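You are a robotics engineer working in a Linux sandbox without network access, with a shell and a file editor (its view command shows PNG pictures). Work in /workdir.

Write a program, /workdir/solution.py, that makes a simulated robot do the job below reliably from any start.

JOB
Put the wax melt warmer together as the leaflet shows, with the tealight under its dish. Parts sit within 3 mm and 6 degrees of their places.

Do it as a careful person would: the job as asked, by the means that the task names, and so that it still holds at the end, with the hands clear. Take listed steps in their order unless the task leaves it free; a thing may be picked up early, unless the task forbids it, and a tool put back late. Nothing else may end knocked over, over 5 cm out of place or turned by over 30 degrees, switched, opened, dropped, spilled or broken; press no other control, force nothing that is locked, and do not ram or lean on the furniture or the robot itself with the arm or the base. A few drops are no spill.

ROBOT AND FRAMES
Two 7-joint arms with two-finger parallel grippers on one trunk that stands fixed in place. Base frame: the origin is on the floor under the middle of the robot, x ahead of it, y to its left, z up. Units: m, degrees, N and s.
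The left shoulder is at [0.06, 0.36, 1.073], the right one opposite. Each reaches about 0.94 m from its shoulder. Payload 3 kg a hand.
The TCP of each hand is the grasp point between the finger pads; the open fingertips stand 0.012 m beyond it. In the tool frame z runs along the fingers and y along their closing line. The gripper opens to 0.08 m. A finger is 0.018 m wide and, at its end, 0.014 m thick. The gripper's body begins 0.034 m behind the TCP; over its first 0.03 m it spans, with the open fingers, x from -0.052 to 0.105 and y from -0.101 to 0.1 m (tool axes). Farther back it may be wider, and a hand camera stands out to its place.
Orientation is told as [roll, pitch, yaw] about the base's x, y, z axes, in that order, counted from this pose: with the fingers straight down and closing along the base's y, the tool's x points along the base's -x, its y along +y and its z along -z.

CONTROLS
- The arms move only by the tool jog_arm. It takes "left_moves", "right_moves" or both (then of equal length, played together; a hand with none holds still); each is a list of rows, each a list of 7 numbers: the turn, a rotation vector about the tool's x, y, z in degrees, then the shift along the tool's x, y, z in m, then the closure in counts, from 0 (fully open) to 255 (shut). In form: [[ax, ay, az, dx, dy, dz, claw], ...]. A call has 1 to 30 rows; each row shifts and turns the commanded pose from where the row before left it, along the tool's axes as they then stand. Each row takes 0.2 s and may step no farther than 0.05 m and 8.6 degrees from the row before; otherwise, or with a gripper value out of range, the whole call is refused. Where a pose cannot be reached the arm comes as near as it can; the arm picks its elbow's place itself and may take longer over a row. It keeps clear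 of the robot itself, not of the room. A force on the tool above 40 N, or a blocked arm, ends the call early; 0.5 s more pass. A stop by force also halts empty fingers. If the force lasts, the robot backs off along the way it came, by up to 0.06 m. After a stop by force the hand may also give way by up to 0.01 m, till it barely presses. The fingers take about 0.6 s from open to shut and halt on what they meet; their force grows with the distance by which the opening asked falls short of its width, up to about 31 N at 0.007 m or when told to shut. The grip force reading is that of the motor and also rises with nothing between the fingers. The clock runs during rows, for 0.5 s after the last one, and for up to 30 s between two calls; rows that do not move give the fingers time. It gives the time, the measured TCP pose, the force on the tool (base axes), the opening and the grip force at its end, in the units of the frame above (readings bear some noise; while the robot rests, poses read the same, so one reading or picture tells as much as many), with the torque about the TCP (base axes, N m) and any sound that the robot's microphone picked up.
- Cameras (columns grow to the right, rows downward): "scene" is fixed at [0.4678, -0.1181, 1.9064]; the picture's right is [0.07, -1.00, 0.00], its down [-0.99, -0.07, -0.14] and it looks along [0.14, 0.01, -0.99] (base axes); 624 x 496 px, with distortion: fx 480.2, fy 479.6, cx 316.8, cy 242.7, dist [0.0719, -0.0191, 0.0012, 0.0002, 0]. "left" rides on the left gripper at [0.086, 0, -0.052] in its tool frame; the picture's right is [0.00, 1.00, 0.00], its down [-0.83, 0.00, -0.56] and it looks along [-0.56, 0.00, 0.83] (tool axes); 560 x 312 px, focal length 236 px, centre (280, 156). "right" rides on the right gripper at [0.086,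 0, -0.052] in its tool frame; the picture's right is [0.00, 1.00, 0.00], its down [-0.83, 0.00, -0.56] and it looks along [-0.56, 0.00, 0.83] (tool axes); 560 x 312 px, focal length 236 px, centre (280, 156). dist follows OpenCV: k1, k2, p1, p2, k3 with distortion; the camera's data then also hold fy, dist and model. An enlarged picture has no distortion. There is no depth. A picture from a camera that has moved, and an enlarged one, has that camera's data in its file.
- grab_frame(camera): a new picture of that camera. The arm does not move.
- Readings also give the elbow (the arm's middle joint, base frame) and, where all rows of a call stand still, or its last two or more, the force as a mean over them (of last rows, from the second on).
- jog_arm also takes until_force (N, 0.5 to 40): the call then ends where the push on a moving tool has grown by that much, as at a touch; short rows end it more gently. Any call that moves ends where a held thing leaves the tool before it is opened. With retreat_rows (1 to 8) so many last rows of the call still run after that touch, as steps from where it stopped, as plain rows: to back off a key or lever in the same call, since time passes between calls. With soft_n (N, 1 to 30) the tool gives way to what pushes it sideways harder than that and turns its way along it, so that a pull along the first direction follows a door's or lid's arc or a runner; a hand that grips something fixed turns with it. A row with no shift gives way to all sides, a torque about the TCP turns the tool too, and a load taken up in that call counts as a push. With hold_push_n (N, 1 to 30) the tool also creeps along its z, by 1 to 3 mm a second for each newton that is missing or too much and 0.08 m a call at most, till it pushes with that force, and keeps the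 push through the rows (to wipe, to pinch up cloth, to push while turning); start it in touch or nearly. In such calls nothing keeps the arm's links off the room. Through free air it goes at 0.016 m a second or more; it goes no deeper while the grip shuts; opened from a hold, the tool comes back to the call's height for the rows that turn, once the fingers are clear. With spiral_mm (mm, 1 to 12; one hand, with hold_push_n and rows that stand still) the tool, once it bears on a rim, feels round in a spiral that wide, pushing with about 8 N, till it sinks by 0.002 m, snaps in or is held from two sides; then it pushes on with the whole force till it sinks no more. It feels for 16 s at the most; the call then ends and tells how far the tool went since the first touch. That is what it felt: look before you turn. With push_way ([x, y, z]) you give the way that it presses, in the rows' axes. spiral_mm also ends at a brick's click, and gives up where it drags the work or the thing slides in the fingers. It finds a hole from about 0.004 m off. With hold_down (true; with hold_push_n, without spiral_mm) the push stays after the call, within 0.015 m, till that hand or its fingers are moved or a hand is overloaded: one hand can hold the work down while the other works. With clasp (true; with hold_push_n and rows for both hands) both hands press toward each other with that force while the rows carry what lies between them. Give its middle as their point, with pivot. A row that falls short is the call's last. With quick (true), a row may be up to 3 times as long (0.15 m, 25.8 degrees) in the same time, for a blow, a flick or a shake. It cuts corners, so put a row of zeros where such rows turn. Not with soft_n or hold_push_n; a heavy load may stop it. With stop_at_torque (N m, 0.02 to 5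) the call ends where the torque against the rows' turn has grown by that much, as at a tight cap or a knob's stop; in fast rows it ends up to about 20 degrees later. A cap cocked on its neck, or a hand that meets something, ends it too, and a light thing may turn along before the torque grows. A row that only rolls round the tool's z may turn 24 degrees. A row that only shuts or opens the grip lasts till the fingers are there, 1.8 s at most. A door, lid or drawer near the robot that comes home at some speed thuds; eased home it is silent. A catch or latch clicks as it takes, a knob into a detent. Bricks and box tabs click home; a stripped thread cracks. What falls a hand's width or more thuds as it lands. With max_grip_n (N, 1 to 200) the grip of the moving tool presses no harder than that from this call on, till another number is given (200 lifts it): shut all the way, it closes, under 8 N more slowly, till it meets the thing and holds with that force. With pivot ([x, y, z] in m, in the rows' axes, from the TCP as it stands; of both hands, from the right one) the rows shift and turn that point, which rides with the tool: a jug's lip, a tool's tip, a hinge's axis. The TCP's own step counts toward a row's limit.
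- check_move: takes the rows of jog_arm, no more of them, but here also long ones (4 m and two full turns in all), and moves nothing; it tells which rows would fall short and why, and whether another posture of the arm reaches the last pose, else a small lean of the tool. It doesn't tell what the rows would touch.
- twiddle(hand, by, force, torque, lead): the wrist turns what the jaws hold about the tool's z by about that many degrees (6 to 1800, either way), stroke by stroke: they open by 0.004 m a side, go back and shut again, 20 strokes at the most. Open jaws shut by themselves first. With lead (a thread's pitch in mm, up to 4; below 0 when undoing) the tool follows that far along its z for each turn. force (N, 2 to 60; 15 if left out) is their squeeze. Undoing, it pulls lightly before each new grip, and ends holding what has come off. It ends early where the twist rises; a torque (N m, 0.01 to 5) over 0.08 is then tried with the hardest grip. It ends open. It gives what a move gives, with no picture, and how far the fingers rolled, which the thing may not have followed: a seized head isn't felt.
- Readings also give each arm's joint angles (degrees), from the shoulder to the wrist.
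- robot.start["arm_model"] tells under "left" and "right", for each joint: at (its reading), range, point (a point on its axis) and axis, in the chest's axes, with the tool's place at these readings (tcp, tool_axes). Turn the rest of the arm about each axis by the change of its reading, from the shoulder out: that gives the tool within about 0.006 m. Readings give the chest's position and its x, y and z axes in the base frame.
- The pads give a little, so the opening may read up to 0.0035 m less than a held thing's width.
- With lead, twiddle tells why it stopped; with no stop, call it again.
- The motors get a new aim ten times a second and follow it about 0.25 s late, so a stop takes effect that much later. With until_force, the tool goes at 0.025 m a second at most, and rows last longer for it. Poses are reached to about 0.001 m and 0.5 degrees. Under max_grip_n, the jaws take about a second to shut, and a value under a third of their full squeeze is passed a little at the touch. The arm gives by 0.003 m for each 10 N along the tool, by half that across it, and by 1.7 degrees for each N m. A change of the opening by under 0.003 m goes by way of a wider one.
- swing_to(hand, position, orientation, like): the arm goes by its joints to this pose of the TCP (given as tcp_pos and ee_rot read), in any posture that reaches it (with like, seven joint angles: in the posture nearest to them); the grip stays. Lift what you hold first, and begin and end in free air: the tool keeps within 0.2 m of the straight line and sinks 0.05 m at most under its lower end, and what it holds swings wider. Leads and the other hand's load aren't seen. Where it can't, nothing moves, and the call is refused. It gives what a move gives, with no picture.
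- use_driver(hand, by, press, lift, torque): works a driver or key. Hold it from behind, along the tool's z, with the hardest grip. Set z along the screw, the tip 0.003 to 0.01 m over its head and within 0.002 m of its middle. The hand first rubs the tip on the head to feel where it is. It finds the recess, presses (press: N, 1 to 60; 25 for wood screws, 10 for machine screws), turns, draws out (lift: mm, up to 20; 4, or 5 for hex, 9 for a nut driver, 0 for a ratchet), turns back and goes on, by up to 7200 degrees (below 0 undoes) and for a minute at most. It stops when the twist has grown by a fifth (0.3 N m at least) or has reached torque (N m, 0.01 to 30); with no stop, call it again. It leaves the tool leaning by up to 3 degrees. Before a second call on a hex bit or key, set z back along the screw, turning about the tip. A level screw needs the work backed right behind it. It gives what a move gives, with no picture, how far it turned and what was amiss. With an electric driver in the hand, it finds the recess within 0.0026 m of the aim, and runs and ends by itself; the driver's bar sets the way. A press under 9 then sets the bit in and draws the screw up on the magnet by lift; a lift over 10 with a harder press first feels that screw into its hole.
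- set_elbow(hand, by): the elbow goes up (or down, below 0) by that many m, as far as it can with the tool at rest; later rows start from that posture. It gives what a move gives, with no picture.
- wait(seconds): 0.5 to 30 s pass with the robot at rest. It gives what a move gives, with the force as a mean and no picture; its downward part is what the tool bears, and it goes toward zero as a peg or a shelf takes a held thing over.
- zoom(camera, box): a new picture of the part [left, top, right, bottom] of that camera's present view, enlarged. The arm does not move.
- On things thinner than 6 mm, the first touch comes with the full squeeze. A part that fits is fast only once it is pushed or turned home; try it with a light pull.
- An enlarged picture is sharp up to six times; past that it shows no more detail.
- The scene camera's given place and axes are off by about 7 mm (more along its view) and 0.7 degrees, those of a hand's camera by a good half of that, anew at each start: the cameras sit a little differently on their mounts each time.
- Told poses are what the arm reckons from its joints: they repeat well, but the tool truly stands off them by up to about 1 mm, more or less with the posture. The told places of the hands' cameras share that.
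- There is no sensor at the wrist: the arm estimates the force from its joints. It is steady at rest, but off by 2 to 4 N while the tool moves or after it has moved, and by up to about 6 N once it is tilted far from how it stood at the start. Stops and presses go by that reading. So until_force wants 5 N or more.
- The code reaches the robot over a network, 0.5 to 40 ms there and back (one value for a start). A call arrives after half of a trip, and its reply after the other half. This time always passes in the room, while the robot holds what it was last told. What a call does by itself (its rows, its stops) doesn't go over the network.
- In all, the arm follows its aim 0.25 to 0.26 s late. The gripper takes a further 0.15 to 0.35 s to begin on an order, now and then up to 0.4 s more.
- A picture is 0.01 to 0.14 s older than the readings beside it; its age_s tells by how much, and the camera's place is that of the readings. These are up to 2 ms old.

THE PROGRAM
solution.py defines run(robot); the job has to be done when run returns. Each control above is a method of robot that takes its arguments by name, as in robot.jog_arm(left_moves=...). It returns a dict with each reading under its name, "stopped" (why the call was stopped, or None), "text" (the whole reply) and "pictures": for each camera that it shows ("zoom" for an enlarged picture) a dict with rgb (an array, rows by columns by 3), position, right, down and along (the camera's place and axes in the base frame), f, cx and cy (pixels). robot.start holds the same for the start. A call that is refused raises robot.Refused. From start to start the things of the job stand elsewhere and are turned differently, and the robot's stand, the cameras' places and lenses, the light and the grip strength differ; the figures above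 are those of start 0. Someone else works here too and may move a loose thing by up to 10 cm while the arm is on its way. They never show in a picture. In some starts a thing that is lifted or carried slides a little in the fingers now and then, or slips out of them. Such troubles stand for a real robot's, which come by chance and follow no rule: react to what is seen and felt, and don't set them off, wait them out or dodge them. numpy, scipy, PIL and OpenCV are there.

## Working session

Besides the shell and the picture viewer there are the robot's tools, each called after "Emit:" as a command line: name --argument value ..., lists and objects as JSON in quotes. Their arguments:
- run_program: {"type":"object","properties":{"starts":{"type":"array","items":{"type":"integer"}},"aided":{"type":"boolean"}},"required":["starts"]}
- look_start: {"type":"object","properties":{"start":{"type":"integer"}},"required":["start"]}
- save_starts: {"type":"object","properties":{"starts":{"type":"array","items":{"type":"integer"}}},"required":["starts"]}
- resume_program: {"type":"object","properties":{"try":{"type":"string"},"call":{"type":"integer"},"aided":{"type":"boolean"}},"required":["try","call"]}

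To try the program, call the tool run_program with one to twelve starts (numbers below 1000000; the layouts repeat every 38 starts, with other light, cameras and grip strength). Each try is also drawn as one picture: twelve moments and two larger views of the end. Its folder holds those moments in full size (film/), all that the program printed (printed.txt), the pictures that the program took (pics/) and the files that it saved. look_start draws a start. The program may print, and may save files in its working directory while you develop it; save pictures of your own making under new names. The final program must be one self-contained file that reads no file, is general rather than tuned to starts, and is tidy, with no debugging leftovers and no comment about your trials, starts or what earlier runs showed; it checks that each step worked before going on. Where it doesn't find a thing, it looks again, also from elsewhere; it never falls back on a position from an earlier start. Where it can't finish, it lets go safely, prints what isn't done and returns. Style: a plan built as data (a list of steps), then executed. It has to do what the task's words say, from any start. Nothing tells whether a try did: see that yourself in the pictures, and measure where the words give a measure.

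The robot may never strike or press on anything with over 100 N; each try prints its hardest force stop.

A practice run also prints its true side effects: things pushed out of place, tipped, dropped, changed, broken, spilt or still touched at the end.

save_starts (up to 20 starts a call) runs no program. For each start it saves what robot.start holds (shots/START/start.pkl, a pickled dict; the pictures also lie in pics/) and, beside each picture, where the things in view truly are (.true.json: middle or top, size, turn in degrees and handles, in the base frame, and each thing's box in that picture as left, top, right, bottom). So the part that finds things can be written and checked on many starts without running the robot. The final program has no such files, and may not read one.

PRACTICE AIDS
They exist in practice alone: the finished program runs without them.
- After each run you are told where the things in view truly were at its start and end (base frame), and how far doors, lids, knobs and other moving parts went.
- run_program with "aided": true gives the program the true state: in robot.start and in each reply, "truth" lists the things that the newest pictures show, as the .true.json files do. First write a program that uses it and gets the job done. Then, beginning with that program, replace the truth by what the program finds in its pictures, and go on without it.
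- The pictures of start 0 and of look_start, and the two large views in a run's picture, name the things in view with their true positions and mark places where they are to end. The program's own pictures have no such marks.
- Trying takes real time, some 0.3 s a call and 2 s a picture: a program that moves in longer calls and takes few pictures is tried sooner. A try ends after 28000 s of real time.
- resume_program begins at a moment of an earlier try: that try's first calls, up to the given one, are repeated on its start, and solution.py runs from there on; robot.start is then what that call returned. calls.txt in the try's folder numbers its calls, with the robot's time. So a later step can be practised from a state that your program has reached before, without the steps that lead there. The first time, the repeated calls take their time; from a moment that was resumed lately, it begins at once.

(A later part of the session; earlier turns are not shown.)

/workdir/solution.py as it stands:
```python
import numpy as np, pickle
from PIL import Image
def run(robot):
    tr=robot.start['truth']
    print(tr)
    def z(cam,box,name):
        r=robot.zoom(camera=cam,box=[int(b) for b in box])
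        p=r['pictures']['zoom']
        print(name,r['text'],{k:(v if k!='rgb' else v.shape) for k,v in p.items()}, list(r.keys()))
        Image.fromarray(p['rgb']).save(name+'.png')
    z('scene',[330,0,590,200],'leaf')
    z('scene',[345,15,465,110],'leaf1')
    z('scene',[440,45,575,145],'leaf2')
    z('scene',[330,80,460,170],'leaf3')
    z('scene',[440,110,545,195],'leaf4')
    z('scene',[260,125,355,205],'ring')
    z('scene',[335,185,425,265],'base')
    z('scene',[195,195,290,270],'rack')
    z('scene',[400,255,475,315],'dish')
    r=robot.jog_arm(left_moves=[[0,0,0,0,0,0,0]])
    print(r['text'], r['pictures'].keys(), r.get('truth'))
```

Emit:
run_program --starts '[2]' --aided true

```text
start 2: the program ran to its end; ended at 3 s after 10 calls; force stops 0; side effects: none; picture: runs/003_start2/film.png
truly, at the start (base frame, m): warmer base middle [0.68, -0.277, 0.921], turned -82.0 degrees; white tealight middle [0.75, -0.398, 0.921], turned -58.0 degrees; brass leg middle [0.542, 0.025, 0.964], turned -88.0 degrees; brass leg middle [0.544, -0.025, 0.964], turned -88.0 degrees; brass leg middle [0.545, -0.075, 0.964], turned -88.0 degrees; carrier ring middle [0.745, -0.08, 0.928], turned -86.0 degrees; melt dish middle [0.6, -0.433, 0.926], turned 53.0 degrees; leg rack middle [0.544, -0.025, 0.923], turned -88.0 degrees; ring rest middle [0.745, -0.08, 0.917], turned -86.0 degrees
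truly, at the end (base frame, m): warmer base middle [0.68, -0.277, 0.921], turned -82.0 degrees; white tealight middle [0.75, -0.398, 0.921], turned -58.0 degrees; brass leg middle [0.542, 0.025, 0.964], turned -88.0 degrees; brass leg middle [0.544, -0.025, 0.964], turned -88.0 degrees; brass leg middle [0.545, -0.075, 0.964], turned -88.0 degrees; carrier ring middle [0.745, -0.08, 0.928], turned -86.0 degrees; melt dish middle [0.6, -0.433, 0.926], turned 53.0 degrees; leg rack middle [0.544, -0.025, 0.923], turned -88.0 degrees; ring rest middle [0.745, -0.08, 0.917], turned -86.0 degrees
ish 8.28 times; it has an f, cx and cy of its own {'position': array([ 0.2051, -0.3581,  2.2068]), 'right': array([ 0.4049, -0.9144,  0.    ]), 'down': array([-0.867 , -0.3839, -0.3179]), 'along': array([ 0.2906,  0.1287, -0.9481]), 'f': 5494.8, 'cx': -684.1, 'cy': -101.4, 'age_s': 0.041, 'rgb': (497, 624, 3)} ['stopped', 'text', '8.28 times; it has an f, cx and cy of its own', 'truth', 'pictures']
t: 2.9
left_tcp_pos: [0.605, 0.0155, 1.163]
left_ee_rot: [0.0, 0.1, -0.1]
left_ft_force: [0.2, 0.5, 0.3]
left_mean force: [0.26, 0.42, 0.29]
left_ft_torque: [-0.03, -0.02, -0.05]
left_opening: 0.0799
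left_finger_force: 0.1
left_joint angles: [28.3, 15.7, 4.8, 84.3, -1.3, 80.2, 33.0]
left_elbow: [0.2019, 0.2759, 1.3549]
right_tcp_pos: [0.3952, -0.3379, 1.1708]
right_ee_rot: [-0.1, 0.0, 0.1]
right_ft_force: [-0.7, -0.8, -1.0]
right_mean force: [-0.59, -0.78, -0.64]
right_ft_torque: [0.05, -0.13, 0.1]
right_opening: 0.0799
right_finger_force: 0.1
right_joint angles: [1.5, -40.9, 1.8, 141.3, 1.1, 79.7, 2.5]
right_elbow: [-0.0851, -0.361, 1.3661]
left joints allow a turn about the tool's z of: [250.0, -90.0]
chest position: [-0.0, -0.0001, 1.0732]
chest axes: [[1.0, 0.0, 0.0], [0.0, 1.0, 0.0], [0.0, 0.0, 1.0]] dict_keys([]) [{'name': 'warmer base', 'centre': [0.68, -0.277, 0.921], 'size': [0.13, 0.13, 0.022], 'yaw': -82.0, 'tilt': 0, 'foot_top_z': [0.91, 0.932]}, {'name': 'white tealight', 'centre': [0.75, -0.398, 0.921], 'size': [0.038, 0.038, 0.022], 'yaw': -58.0, 'tilt': 0, 'foot_top_z': [0.91, 0.931]}, {'name': 'brass leg', 'centre': [0.542, 0.025, 0.964], 'size': [0.01, 0.01, 0.1], 'yaw': -88.0, 'tilt': 0, 'foot_top_z': [0.914, 1.014]}, {'name': 'brass leg', 'centre': [0.544, -0.025, 0.964], 'size': [0.01, 0.01, 0.1], 'yaw': -88.0, 'tilt': 0, 'foot_top_z': [0.914, 1.014]}, {'name': 'brass leg', 'centre': [0.545, -0.075, 0.964], 'size': [0.01, 0.01, 0.1], 'yaw': -88.0, 'tilt': 0, 'foot_top_z': [0.914, 1.014]}, {'name': 'carrier ring', 'centre': [0.745, -0.08, 0.928], 'size': [0.124, 0.124, 0.008], 'yaw': -86.0, 'tilt': 0, 'foot_top_z': [0.924, 0.932]}, {'name': 'melt dish', 'centre': [0.6, -0.433, 0.926], 'size': [0.082, 0.082, 0.032], 'yaw': 53.0, 'tilt': 0, 'foot_top_z': [0.91, 0.942]}, {'name': 'leg rack', 'centre': [0.544, -0.025, 0.923], 'size': [0.15, 0.06, 0.026], 'yaw': -88.0, 'tilt': 0, 'foot_top_z': [0.91, 0.936]}, {'name': 'ring rest', 'centre': [0.745, -0.08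, 0.917], 'size': [0.14, 0.096, 0.014], 'yaw': -86.0, 'tilt': 0, 'foot_top_z': [0.91, 0.924]}]
```

```bash
cd /workdir; ls -R runs/003_start2 | head -60; cd runs/003_start2; cat calls.txt; cut -c1-300 printed.txt | sed -n 2,12p; cat > /workdir/tmp/mont.py <<'E'
import sys
from PIL import Image
out=sys.argv[1]; n=int(sys.argv[2]); ims=[Image.open(f).convert('RGB') for f in sys.argv[3:]]
W=max(i.width for i in ims);H=max(i.height for i in ims)
m=Image.new('RGB',(W*n,H*((len(ims)+n-1)//n)))
for k,i in enumerate(ims): m.paste(i,(k%n*W,k//n*H))
m.save(out)
E
python3 /workdir/tmp/mont.py /workdir/tmp/a.png 2 leaf1.png leaf2.png leaf3.png leaf4.png;  python3 /workdir/tmp/mont.py /workdir/tmp/b.png 2 ring.png base.png rack.png dish.png
```

```text
runs/003_start2:
base.png
calls.txt
dish.png
film
film.png
leaf.png
leaf1.png
leaf2.png
leaf3.png
leaf4.png
pics
printed.txt
rack.png
ring.png
solution.py

runs/003_start2/film:
00_0s.png
01_0s.png
02_0s.png
03_0s.png
04_0s.png
05_0s.png
06_3s.png
07_3s.png
08_3s.png
09_3s.png
10_3s.png
11_3s.png

runs/003_start2/pics:
000_left.json
000_left.png
000_right.json
000_right.png
000_scene.json
000_scene.png
001_zoom.json
001_zoom.png
002_zoom.json
002_zoom.png
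003_zoom.json
003_zoom.png
004_zoom.json
004_zoom.png
005_zoom.json
005_zoom.png
006_zoom.json
006_zoom.png
007_zoom.json
007_zoom.png
008_zoom.json
008_zoom.png
009_zoom.json
009_zoom.png
1 0.0 s zoom
2 0.3 s zoom
3 0.5 s zoom
4 0.7 s zoom
5 0.9 s zoom
6 1.2 s zoom
7 1.4 s zoom
8 1.7 s zoom
9 2.0 s zoom
10 2.9 s jog_arm
leaf 2.43 times; it has an f, cx and cy of its own {'position': array([ 0.2051, -0.3581,  2.2068]), 'right': array([ 0.4049, -0.9144,  0.    ]), 'down': array([-0.867 , -0.3839, -0.3179]), 'along': array([ 0.2906,  0.1287, -0.9481]), 'f': 1611.3, 'cx': -31.8, 'cy': 592.5, 'age_s': 0.042, 'rgb': (497
leaf1 5.23 times; it has an f, cx and cy of its own {'position': array([ 0.2051, -0.3581,  2.2068]), 'right': array([ 0.4049, -0.9144,  0.    ]), 'down': array([-0.867 , -0.3839, -0.3179]), 'along': array([ 0.2906,  0.1287, -0.9481]), 'f': 3468.1, 'cx': -146.1, 'cy': 1185.3, 'age_s': 0.038, 'rgb': (
leaf2 4.69 times; it has an f, cx and cy of its own {'position': array([ 0.2051, -0.3581,  2.2068]), 'right': array([ 0.4049, -0.9144,  0.    ]), 'down': array([-0.867 , -0.3839, -0.3179]), 'along': array([ 0.2906,  0.1287, -0.9481]), 'f': 3113.4, 'cx': -573.5, 'cy': 936.5, 'age_s': 0.02, 'rgb': (49
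leaf3 4.82 times; it has an f, cx and cy of its own {'position': array([ 0.2051, -0.3581,  2.2068]), 'right': array([ 0.4049, -0.9144,  0.    ]), 'down': array([-0.867 , -0.3839, -0.3179]), 'along': array([ 0.2906,  0.1287, -0.9481]), 'f': 3198.6, 'cx': -63.4, 'cy': 814.4, 'age_s': 0.033, 'rgb': (49
leaf4 5.85 times; it has an f, cx and cy of its own {'position': array([ 0.2051, -0.3581,  2.2068]), 'right': array([ 0.4049, -0.9144,  0.    ]), 'down': array([-0.867 , -0.3839, -0.3179]), 'along': array([ 0.2906,  0.1287, -0.9481]), 'f': 3883.9, 'cx': -708.9, 'cy': 774.1, 'age_s': 0.015, 'rgb': (4
ring 6.22 times; it has an f, cx and cy of its own {'position': array([ 0.2051, -0.3581,  2.2068]), 'right': array([ 0.4049, -0.9144,  0.    ]), 'down': array([-0.867 , -0.3839, -0.3179]), 'along': array([ 0.2906,  0.1287, -0.9481]), 'f': 4126.7, 'cx': 369.8, 'cy': 731.3, 'age_s': 0.021, 'rgb': (497
base 6.21 times; it has an f, cx and cy of its own {'position': array([ 0.2051, -0.3581,  2.2068]), 'right': array([ 0.4049, -0.9144,  0.    ]), 'down': array([-0.867 , -0.3839, -0.3179]), 'along': array([ 0.2906,  0.1287, -0.9481]), 'f': 4118.3, 'cx': -79.6, 'cy': 358.1, 'age_s': 0.046, 'rgb': (497
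rack 6.59 times; it has an f, cx and cy of its own {'position': array([ 0.2051, -0.3581,  2.2068]), 'right': array([ 0.4049, -0.9144,  0.    ]), 'down': array([-0.867 , -0.3839, -0.3179]), 'along': array([ 0.2906,  0.1287, -0.9481]), 'f': 4373.6, 'cx': 800.6, 'cy': 315.6, 'age_s': 0.028, 'rgb': (497
dish 8.28 times; it has an f, cx and cy of its own {'position': array([ 0.2051, -0.3581,  2.2068]), 'right': array([ 0.4049, -0.9144,  0.    ]), 'down': array([-0.867 , -0.3839, -0.3179]), 'along': array([ 0.2906,  0.1287, -0.9481]), 'f': 5494.8, 'cx': -684.1, 'cy': -101.4, 'age_s': 0.041, 'rgb': (4
t: 2.9
left_tcp_pos: [0.605, 0.0155, 1.163]
```

View /workdir/tmp/a.png

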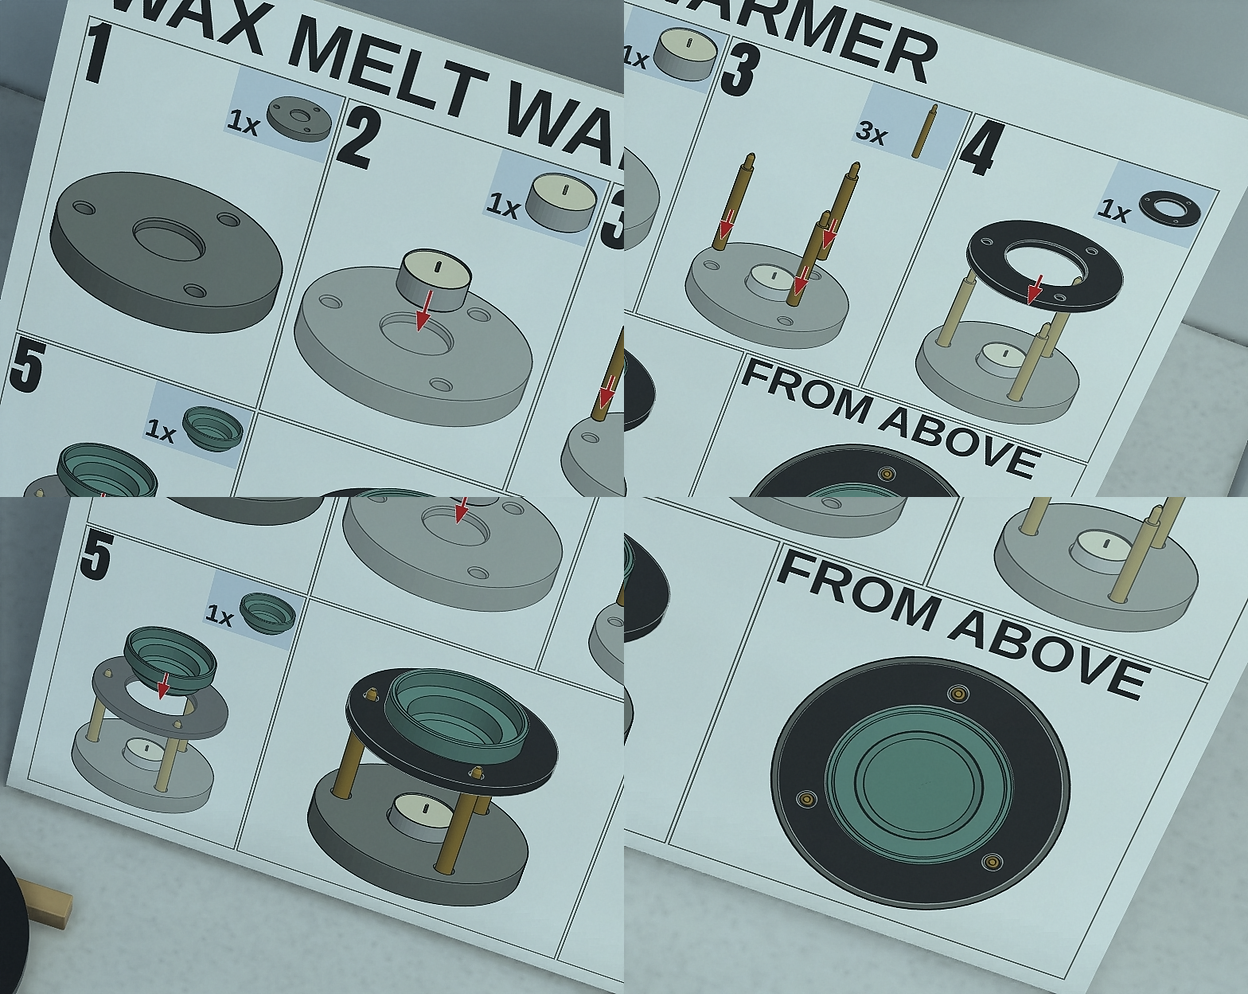

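View /workdir/tmp/b.png

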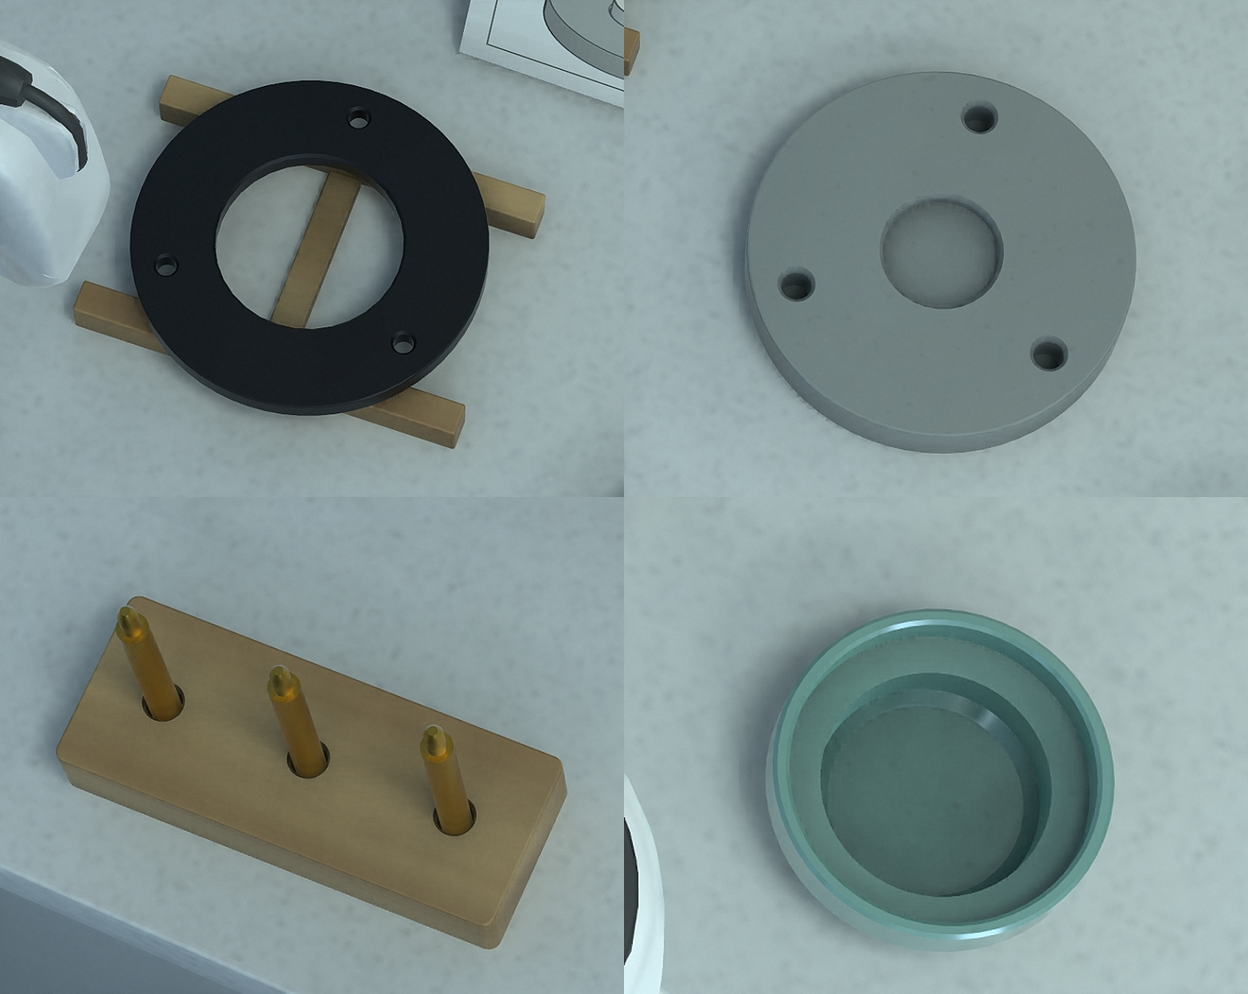

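```bash
cd /workdir; mkdir -p dev; cat > dev/common.py <<'E'
import numpy as np, pickle
from PIL import Image
from scipy.spatial.transform import Rotation as Rot
DOWN=np.diag([-1.,1.,-1.])
def ori(roll=0,pitch=0,yaw=0): return Rot.from_euler('xyz',[roll,pitch,yaw],degrees=True).as_matrix()@DOWN
class A:
    def __init__(s,robot,h):
        s.robot=robot;s.h=h;s.claw=0;s.upd(robot.start)
    def upd(s,r):
        s.r=r;s.p=np.array(r[s.h+'_tcp_pos']);s.R=ori(*r[s.h+'_ee_rot'])
        s.F=np.array(r[s.h+'_ft_force']);s.open=r[s.h+'_opening']
    def rows(s,p,R=None,step=.03,turn=7):
        R=s.R if R is None else R
        d=np.array(p)-s.p; w=Rot.from_matrix(s.R.T@R).as_rotvec(degrees=True)
        n=max(1,int(np.ceil(max(np.linalg.norm(d)/step,np.linalg.norm(w)/turn))))
        out=[];C=s.R
        for i in range(n):
            out.append([*map(float,w/n),*map(float,C.T@d/n),s.claw]); C=C@Rot.from_rotvec(w/n,degrees=True).as_matrix()
        return out
    def jog(s,rows,**k):
        r=s.robot.jog_arm(**{s.h+'_moves':rows},**k); s.upd(r)
        if r['stopped']: print('STOPPED',r['stopped'])
        return r
    def go(s,p,R=None,step=.03,turn=7,**k):
        R=s.R if R is None else R
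        rows=s.rows(p,R,step,turn)
        for i in range(0,len(rows),30):
            r=s.jog(rows[i:i+30],**k)
            if r['stopped']:break
        print(s.h,'t',r['t'],'go',np.round(p,4),'err mm',np.round((s.p-p)*1e3,1),'deg',np.round(Rot.from_matrix(s.R@R.T).as_rotvec(degrees=True),2),'F',s.F,'open',s.open)
        return r
    def grip(s,c,**k):
        s.claw=c; r=s.jog([[0,0,0,0,0,0,c]],**k); print('grip',c,r['t'],s.open,r[s.h+'_finger_force'],s.F); return r
shots={}
def snap(robot,cam,name,box=None,arm=None):
    r=robot.grab_frame(camera=cam) if box is None else robot.zoom(camera=cam,box=[int(b) for b in box])
    p=dict(r['pictures']['zoom' if box is not None else cam])
    if arm is not None: p['tcp']=arm.p;p['R']=arm.R;p['open']=arm.open
    p['truth']=r.get('truth')
    shots[name]=p; Image.fromarray(p['rgb']).save(name+'.png')
    pickle.dump(p,open(name+'.pkl','wb'))
    return r
def thing(tr,n): return [t for t in tr if n in t['name']]
E
cat > dev/e1.py <<'E'
def run(robot):
    L=A(robot,'left');R=A(robot,'right');tr=robot.start['truth']
    b=np.array(thing(tr,'base')[0]['centre'])
    r=robot.check_move(right_moves=[[0,0,0,-0.3,0,0.1,0],[0,0,0,-0.2,0,0.1,0]]);print(r)
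    r=robot.check_move(right_moves=[[0,0,0,-0.1,0,0.1,0]]);print(r)
    R.go([0.55,-0.3,1.15],ori())
    L.go([0.55,0.05,1.2],ori(0,-50,-90))
    r=snap(robot,'left','side0',arm=L);print(r['text'],r.keys())
    R.go([0.55,-0.3,1.15],ori(0,0,-90))
    snap(robot,'left','side1',arm=L)
    R.go([0.55,-0.3,1.15],ori(0,0,0))
    L.go([0.4,0.3,1.25],ori())
    print(L.r['text'])
    for i,(yaw,dx,dy,h,pit) in enumerate([(0,0,0,.1,0),(-60,0,0,.1,0),(-120,0,0,.1,0),(60,0,0,.1,0),(0,0,0.06,.1,0),(0,-0.04,-0.06,.16,0),(0,0,0,.06,0),(0,-0.03,0,.1,-20),(0,0.05,0,.08,25)]):
        R.go([b[0]+dx,b[1]+dy,.932+h],ori(0,pit,yaw))
        r=snap(robot,'right',f'b{i}',arm=R)
        p=r['pictures']['right'];d=np.array([b[0],b[1],.932])-p['position'];z=d@p['along']
        u=p['cx']+p['f']*(d@p['right'])/z;v=p['cy']+p['f']*(d@p['down'])/z;s=p['f']*.075/z
        r=snap(robot,'right',f'bz{i}',[u-s,v-s,u+s,v+s],arm=R);print(u,v,s,r['text'],r['pictures']['zoom']['rgb'].shape,r['pictures']['zoom']['cx'],r['pictures']['zoom']['cy'])
    print(R.r['text'])
    snap(robot,'scene','sc')
E
cat dev/common.py dev/e1.py > solution.py
```

```text
(no output)
```

Emit:
run_program --starts '[2]' --aided true

```text
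start 2: the program ran to its end; ended at 39 s after 37 calls; force stops 0; side effects: none; picture: runs/004_start2/film.png
truly, at the start (base frame, m): warmer base middle [0.68, -0.277, 0.921], turned -82.0 degrees; white tealight middle [0.75, -0.398, 0.921], turned -58.0 degrees; brass leg middle [0.542, 0.025, 0.964], turned -88.0 degrees; brass leg middle [0.544, -0.025, 0.964], turned -88.0 degrees; brass leg middle [0.545, -0.075, 0.964], turned -88.0 degrees; carrier ring middle [0.745, -0.08, 0.928], turned -86.0 degrees; melt dish middle [0.6, -0.433, 0.926], turned 53.0 degrees; leg rack middle [0.544, -0.025, 0.923], turned -88.0 degrees; ring rest middle [0.745, -0.08, 0.917], turned -86.0 degrees
truly, at the end (base frame, m): warmer base middle [0.68, -0.277, 0.921], turned -82.0 degrees; white tealight middle [0.75, -0.398, 0.921], turned -58.0 degrees; brass leg middle [0.542, 0.025, 0.964], turned -88.0 degrees; brass leg middle [0.544, -0.025, 0.964], turned -88.0 degrees; brass leg middle [0.545, -0.075, 0.964], turned -88.0 degrees; carrier ring middle [0.745, -0.08, 0.928], turned -86.0 degrees; melt dish middle [0.6, -0.433, 0.926], turned 53.0 degrees; leaflet middle [0.948, -0.299, 1.043], turned -87.0 degrees; ring rest middle [0.745, -0.08, 0.917], turned -86.0 degrees; leg rack middle [0.544, -0.025, 0.923], turned -88.0 degrees
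has an f, cx and cy of its own (312, 560, 3) 281.5 184.2
right t 22.7 go [ 0.68  -0.277  1.032] err mm [-0.1 -1.  -0.2] deg [ 0.62 -0.13  0.1 ] F [ 3.1 -1.1 -1.7] open 0.0799
279.80411375859205 137.8319457121387 102.05243196446928 1.53 times; it has an f, cx and cy of its own (312, 560, 3) 281.5 185.1
right t 28.8 go [ 0.68  -0.277  1.032] err mm [-0.1  0.1 -0.5] deg [-0.62  0.13 -0.1 ] F [0.6 1.6 0.2] open 0.0799
279.7405029595713 138.646829045499 102.00355362761266 1.53 times; it has an f, cx and cy of its own (312, 560, 3) 281.5 183.5
right t 31.4 go [ 0.68  -0.217  1.032] err mm [-0.3 -0.9  0.9] deg [-0.1  0.   0. ] F [2.2 0.9 1.8] open 0.0799
199.3965226064669 137.3352948063262 101.66625919817085 1.53 times; it has an f, cx and cy of its own (312, 560, 3) 403.9 185.1
right t 33.3 go [ 0.64  -0.337  1.092] err mm [-0.3  0.4 -1.9] deg [0.1 0.  0.3] F [0.4 0.  0.1] open 0.0799
336.99875671404925 143.78526124783875 72.35910999152483 2.15 times; it has an f, cx and cy of its own (312, 560, 3) 158.4 182.9
right t 35.1 go [ 0.68  -0.277  0.992] err mm [0.5 0.1 1. ] deg [-0.1  0.2 -0.2] F [ 0.4  0.7 -1.1] open 0.0799
278.5157161585772 169.7987666677232 125.61218657313154 1.24 times; it has an f, cx and cy of its own (312, 560, 3) 282.5 139.2
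right t 36.6 go [ 0.65  -0.277  1.032] err mm [0.7 0.4 0.3] deg [ 0.19 -0.2  -0.33] F [ 3.1  1.4 -3. ] open 0.0799
278.8817956010814 126.61919030224288 102.03587930563764 1.53 times; it has an f, cx and cy of its own (312, 560, 3) 283.1 201.9
right t 39.0 go [ 0.73  -0.277  1.012] err mm [-0.4  1.  -0.3] deg [ 0.  -0.1  0.3] F [3.6 0.5 0.7] open 0.0799
279.0783898327419 128.3004586128207 109.8549945078704 1.42 times; it has an f, cx and cy of its own (312, 560, 3) 282.1 195.7
t: 39.0
left_tcp_pos: [0.3996, 0.299, 1.2507]
left_ee_rot: [0.0, 0.1, 0.2]
left_ft_force: [-0.1, -0.7, 0.0]
left_ft_torque: [0.06, 0.0, 0.26]
left_opening: 0.0799
left_finger_force: 0.2
left_joint angles: [-5.9, -38.3, 10.8, 127.1, 6.7, 90.9, 3.0]
left_elbow: [-0.0701, 0.3309, 1.3709]
right_tcp_pos: [0.7296, -0.276, 1.0117]
right_ee_rot: [0.0, 24.9, 0.3]
right_ft_force: [3.6, 0.5, 0.7]
right_ft_torque: [-0.08, 0.34, 0.31]
right_opening: 0.0799
right_finger_force: 0.0
right_joint angles: [16.6, 49.0, -19.7, 52.5, 15.2, 105.4, 0.5]
right_elbow: [0.3451, -0.3039, 1.2219]
right joints allow a turn about the tool's z of: [120.0, -220.0]
chest position: [0.0002, -0.0002, 1.0732]
chest axes: [[1.0, 0.0, -0.0002], [0.0, 1.0, 0.0001], [0.0002, -0.0001, 1.0]]
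```

View /workdir/tmp/sheet4.png

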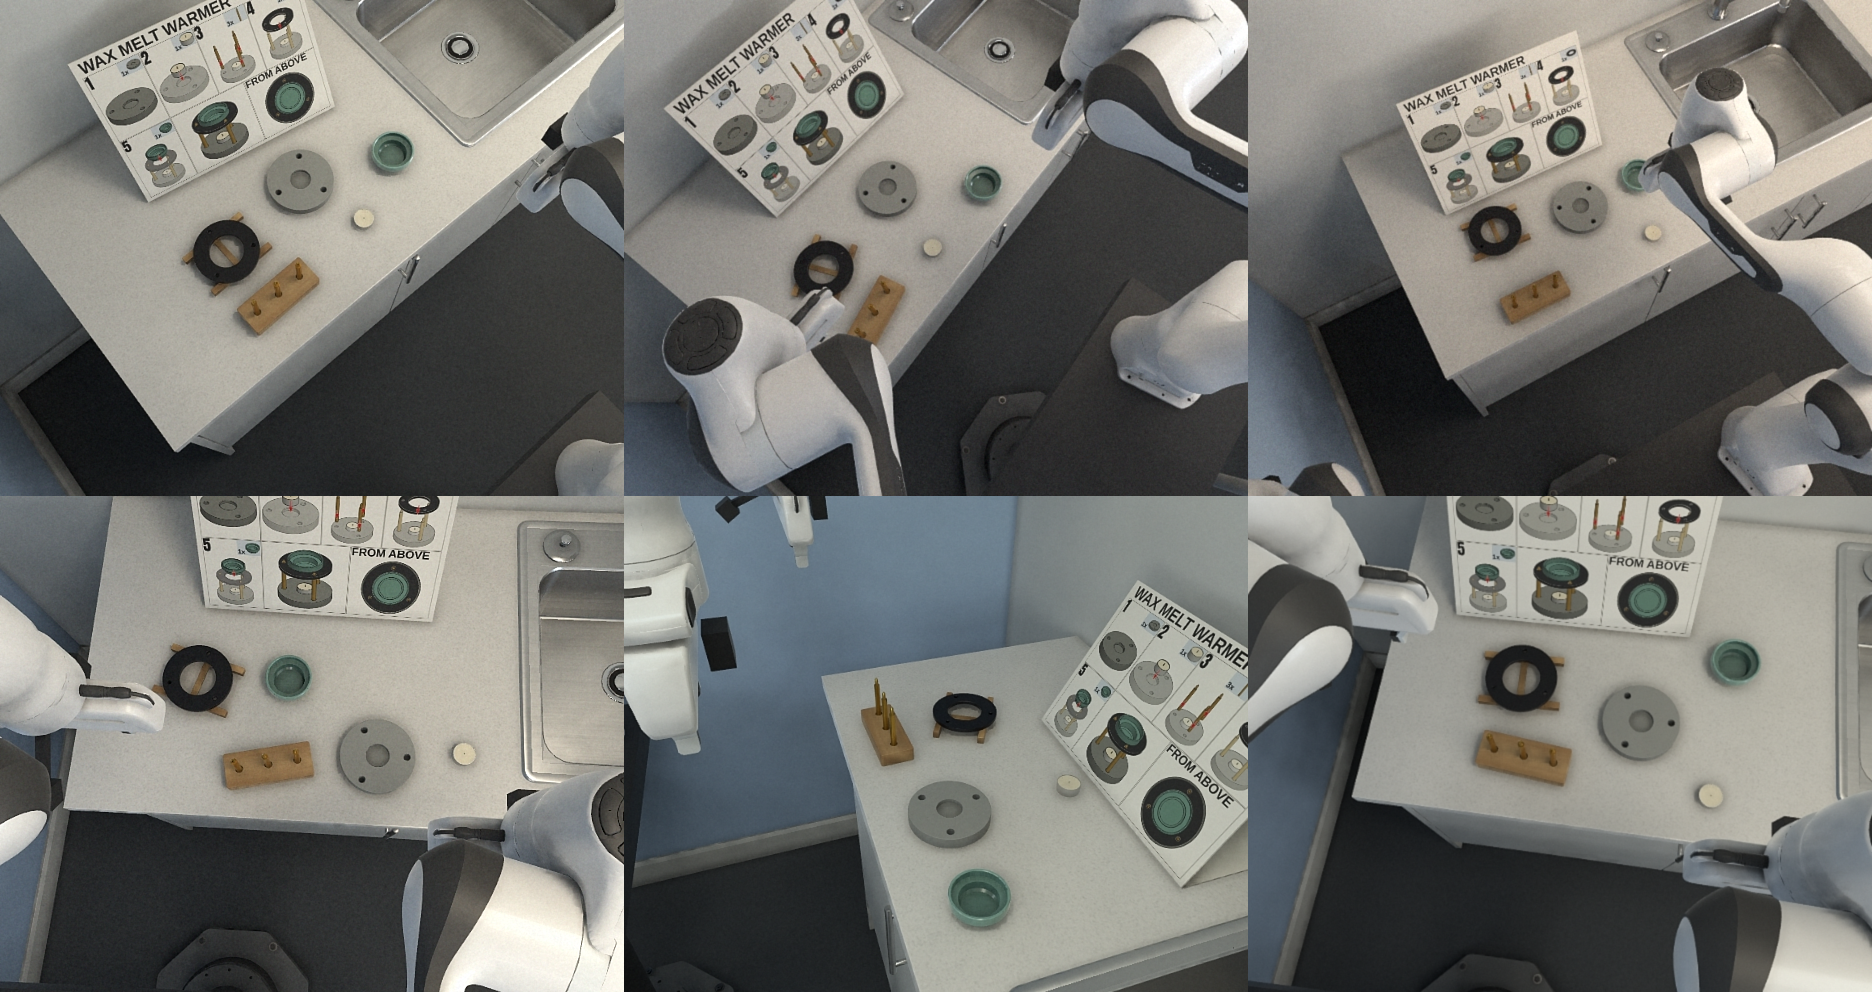

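```bash
cd /workdir/runs/004_start2; cut -c1-900 printed.txt | head -12; grep -o "'leaflet[^}]*}" printed.txt | head -1;  python3 -c "
import pickle
for n in ['b0','b7','sc','b2']:
  print([t for t in pickle.load(open(n+'.pkl','rb'))['truth'] if 'leaf' in t['name']])
"; python3 /workdir/tmp/mont.py /workdir/tmp/a.png 3 side0.png side1.png b0.png bz0.png b2.png b6.png b7.png b8.png bz8.png
```

```text
{'stopped': None, 'text': 'right hand would fall short: row 2 (row 2: the arm is stretched; short by 0.044 m and 0.0 degrees; no clear posture reaches the last pose from here; it does with the tool turned by [0.0, -30.0, 0.0] degrees about the base axes)', 'right hand would fall short': 'row 2 (row 2: the arm is stretched; short by 0.044 m and 0.0 degrees; no clear posture reaches the last pose from here; it does with the tool turned by [0.0, -30.0, 0.0] degrees about the base axes)', 'truth': [{'name': 'warmer base', 'centre': [0.68, -0.277, 0.921], 'size': [0.13, 0.13, 0.022], 'yaw': -82.0, 'tilt': 0, 'foot_top_z': [0.91, 0.932]}, {'name': 'white tealight', 'centre': [0.75, -0.398, 0.921], 'size': [0.038, 0.038, 0.022], 'yaw': -58.0, 'tilt': 0, 'foot_top_z': [0.91, 0.931]}, {'name': 'brass leg', 'centre': [0.542, 0.025, 0.964], 'size': [0.01, 0.01, 0.1], 'yaw': -88.0, 'tilt': 0, 'foot_
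{'stopped': None, 'text': 'every row is in reach', 'every row is in reach': '', 'truth': [{'name': 'warmer base', 'centre': [0.68, -0.277, 0.921], 'size': [0.13, 0.13, 0.022], 'yaw': -82.0, 'tilt': 0, 'foot_top_z': [0.91, 0.932]}, {'name': 'white tealight', 'centre': [0.75, -0.398, 0.921], 'size': [0.038, 0.038, 0.022], 'yaw': -58.0, 'tilt': 0, 'foot_top_z': [0.91, 0.931]}, {'name': 'brass leg', 'centre': [0.542, 0.025, 0.964], 'size': [0.01, 0.01, 0.1], 'yaw': -88.0, 'tilt': 0, 'foot_top_z': [0.914, 1.014]}, {'name': 'brass leg', 'centre': [0.544, -0.025, 0.964], 'size': [0.01, 0.01, 0.1], 'yaw': -88.0, 'tilt': 0, 'foot_top_z': [0.914, 1.014]}, {'name': 'brass leg', 'centre': [0.545, -0.075, 0.964], 'size': [0.01, 0.01, 0.1], 'yaw': -88.0, 'tilt': 0, 'foot_top_z': [0.914, 1.014]}, {'name': 'carrier ring', 'centre': [0.745, -0.08, 0.928], 'size': [0.124, 0.124, 0.008], 'yaw': -86.0, 'til
right t 1.8 go [ 0.55 -0.3   1.15] err mm [ 0.1  0.1 -0.2] deg [-0.1  0.1  0.1] F [-0.3 -3.2 -1. ] open 0.0799
left t 5.3 go [0.55 0.05 1.2 ] err mm [-0.4  0.4  0.2] deg [-0.1  -0.19 -0.17] F [-0.7  0.8  3.4] open 0.0799
taken dict_keys(['stopped', 'text', 'taken', 'truth', 'pictures'])
right t 8.7 go [ 0.55 -0.3   1.15] err mm [-0.2 -0.4 -0.3] deg [ 0.2  0.1 -0.3] F [ 1.5  0.9 -1.3] open 0.0799
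right t 12.0 go [ 0.55 -0.3   1.15] err mm [-0.3 -0.2  0. ] deg [0.1 0.  0.4] F [ 2.6 -0.3  0. ] open 0.0799
left t 15.5 go [0.4  0.3  1.25] err mm [-0.9 -0.7  0.5] deg [0.1 0.2 0.2] F [0.2 0.6 0.2] open 0.0799
t: 15.5
left_tcp_pos: [0.3991, 0.2993, 1.2505]
left_ee_rot: [0.1, 0.2, 0.2]
left_ft_force: [0.2, 0.6, 0.2]
[{'name': 'leaflet', 'centre': [0.948, -0.299, 1.043], 'size': [0.42, 0.193, 0.265], 'yaw': -87.0, 'tilt': 0, 'foot_top_z': [0.91, 1.175]}]
[{'name': 'leaflet', 'centre': [0.948, -0.299, 1.043], 'size': [0.42, 0.193, 0.265], 'yaw': -87.0, 'tilt': 0, 'foot_top_z': [0.91, 1.175]}]
[{'name': 'leaflet', 'centre': [0.948, -0.299, 1.043], 'size': [0.42, 0.193, 0.265], 'yaw': -87.0, 'tilt': 0, 'foot_top_z': [0.91, 1.175]}]
[{'name': 'leaflet', 'centre': [0.948, -0.299, 1.043], 'size': [0.42, 0.193, 0.265], 'yaw': -87.0, 'tilt': 0, 'foot_top_z': [0.91, 1.175]}]
```

View /workdir/tmp/a.png

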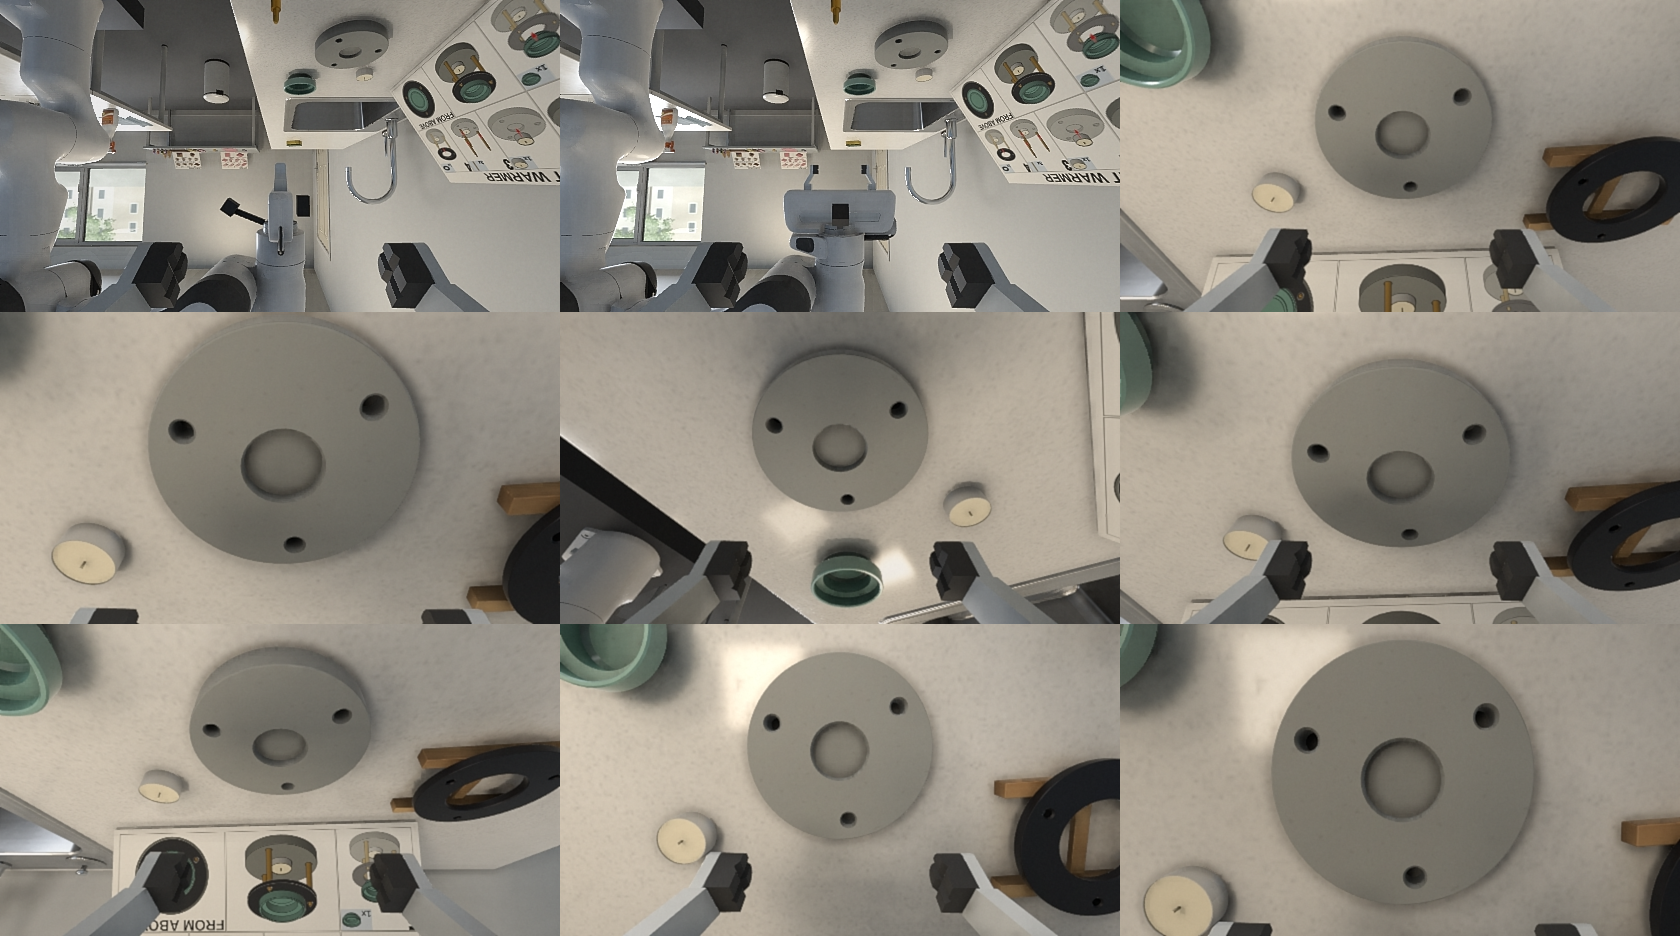

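```bash
cd /workdir; python3 - <<'E'
import pickle,numpy as np
exec(open('dev/common.py').read())
for s in range(0,38,4):
    d=pickle.load(open(f'shots/{s}/start.pkl','rb'))
    for h in ['right']:
        p=d['pictures'][h];R=ori(*d[h+'_ee_rot'])
        print(s,h,np.round(R.T@(p['position']-d[h+'_tcp_pos']),4),np.round(R.T@p['along'],3),np.round(R.T@p['right'],3),p['f'],p['cx'],p['cy'],p.get('dist'),d[h+'_ee_rot'],d['pictures']['scene'].get('model'))
E
python3 - <<'E'
s=open('/workdir/dev/common.py').read()
s=s.replace("s.claw=0;s.upd(robot.start)","s.claw=0;s.upd(robot.start);s.cp=s.p.copy();s.cR=s.R.copy()")
s=s.replace("""        R=s.R if R is None else R
        d=np.array(p)-s.p; w=Rot.from_matrix(s.R.T@R)""","""        R=s.cR if R is None else R
        d=np.array(p)-s.cp; w=Rot.from_matrix(s.cR.T@R)""").replace("out=[];C=s.R","out=[];C=s.cR")
s=s.replace("""        R=s.R if R is None else R
        rows=""","""        R=s.cR if R is None else R
        rows=""").replace("""            if r['stopped']:break
""","""            if r['stopped']:break
        s.cp,s.cR=(s.p.copy(),s.R.copy()) if r['stopped'] else (np.array(p,float),R)
""")
s+='''
def zoom_at(robot,cam,arm,name,P,rad):
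    tl=34.2;c,sn=np.cos(np.radians(tl)),np.sin(np.radians(tl))
    d=arm.R.T@(np.array(P)-arm.p)-[.086,0,-.052];f=robot.start['pictures'][cam]['f'] if cam in robot.start['pictures'] else 236
    z=d@[-sn,0,c];u=280+f*d[1]/z;v=156+f*(d@[-c,0,-sn])/z;s=max(26,f*rad/z)
    return snap(robot,cam,name,[max(0,u-s),max(0,v-s),min(560,u+s),min(312,v+s)],arm=arm)
'''
open('/workdir/dev/common.py','w').write(s)
E
cat > dev/e2.py <<'E'
def run(robot):
    L=A(robot,'left');R=A(robot,'right');tr=robot.start['truth']
    g=lambda n,i=0:np.array(thing(tr,n)[i]['centre'])
    b=g('base')
    R.go([0.55,-0.2,1.15],ori())
    L.go([0.55,0.05,1.23],ori(0,-56,-90))
    zoom_at(robot,'left',L,'side0',R.p+[0,0,.04],.08)
    zoom_at(robot,'left',L,'side0z',R.p+[0,0,.01],.03)
    R.go([0.55,-0.2,1.15],ori(0,0,-90))
    zoom_at(robot,'left',L,'side1',R.p+[0,0,.04],.08)
    zoom_at(robot,'left',L,'side1z',R.p+[0,0,.01],.03)
    R.go([0.55,-0.3,1.15],ori(0,0,0))
    L.go([0.4,0.3,1.25],ori())
    for n,i,rad,h,pit in [('leg',2,.06,1.07,-20),('leg',2,.02,1.05,-30),('ring',0,.07,1.06,20),('tea',0,.03,1.0,-25),('dish',0,.045,1.0,-30),('dish',0,.045,1.02,25),('base',0,.03,1.02,0)]:
        P=g(n,i)
        if rad==.02:P[2]=1.005
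        R.go([R.cp[0],R.cp[1],1.12])
        x=P[0]-(.08 if pit<0 else -.04 if pit>0 else 0)
        R.go([x,P[1],1.12],ori(0,pit,0))
        R.go([x,P[1],h])
        zoom_at(robot,'right',R,f'{n}{pit}',P,rad)
    a=np.radians(thing(tr,'base')[0]['yaw'])
    print(R.p,robot.wait(seconds=1)['right_tcp_pos'])
    for k in range(3):
        t=a+np.pi/2+k*2*np.pi/3
        zoom_at(robot,'right',R,f'hole{k}',[b[0]+.05*np.cos(t),b[1]+.05*np.sin(t),.932],.01)
    snap(robot,'right','fingers',[100,210,460,312],arm=R)
E
cat dev/common.py dev/e2.py > solution.py
```

```text
0 right [ 0.0865  0.0001 -0.0514] [-0.564  0.001  0.826] [ 0.001  1.    -0.   ] 236.2 280.0 156.0 None [0.0, 0.1, 0.0] radial
4 right [ 0.0865  0.     -0.0511] [-0.563 -0.001  0.826] [-0.     1.     0.001] 236.2 280.0 156.0 None [0.0, 0.1, 0.0] radial
8 right [ 0.0863  0.     -0.0511] [-0.561 -0.001  0.828] [0.    1.    0.001] 236.2 280.0 156.0 None [0.0, 0.0, 0.0] radial
12 right [ 0.0863  0.0002 -0.0508] [-0.562  0.     0.827] [0.001 1.    0.   ] 236.2 280.0 156.0 None [-0.1, 0.0, 0.0] radial
16 right [ 0.086   0.     -0.0512] [-0.562 -0.     0.827] [-0.002  1.    -0.001] 236.2 280.0 156.0 None [0.0, 0.0, 0.0] radial
20 right [ 0.0862 -0.0002 -0.0508] [-0.561  0.     0.828] [0.002 1.    0.001] 236.2 280.0 156.0 None [-0.1, 0.0, -0.1] radial
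24 right [ 0.0862 -0.0005 -0.051 ] [-0.562 -0.001  0.827] [0.    1.    0.001] 236.2 280.0 156.0 None [0.0, 0.0, -0.1] radial
28 right [ 0.0867  0.0001 -0.0508] [-0.562 -0.     0.827] [0.    1.    0.001] 236.2 280.0 156.0 None [0.0, 0.0, 0.0] radial
32 right [ 0.0864 -0.0001 -0.0506] [-0.564 -0.     0.826] [0.002 1.    0.001] 236.2 280.0 156.0 None [0.2, 0.0, -0.2] radial
36 right [ 0.0865 -0.0002 -0.0511] [-0.562  0.001  0.827] [ 0.001  1.    -0.   ] 236.2 280.0 156.0 None [0.0, 0.0, -0.1] radial
```

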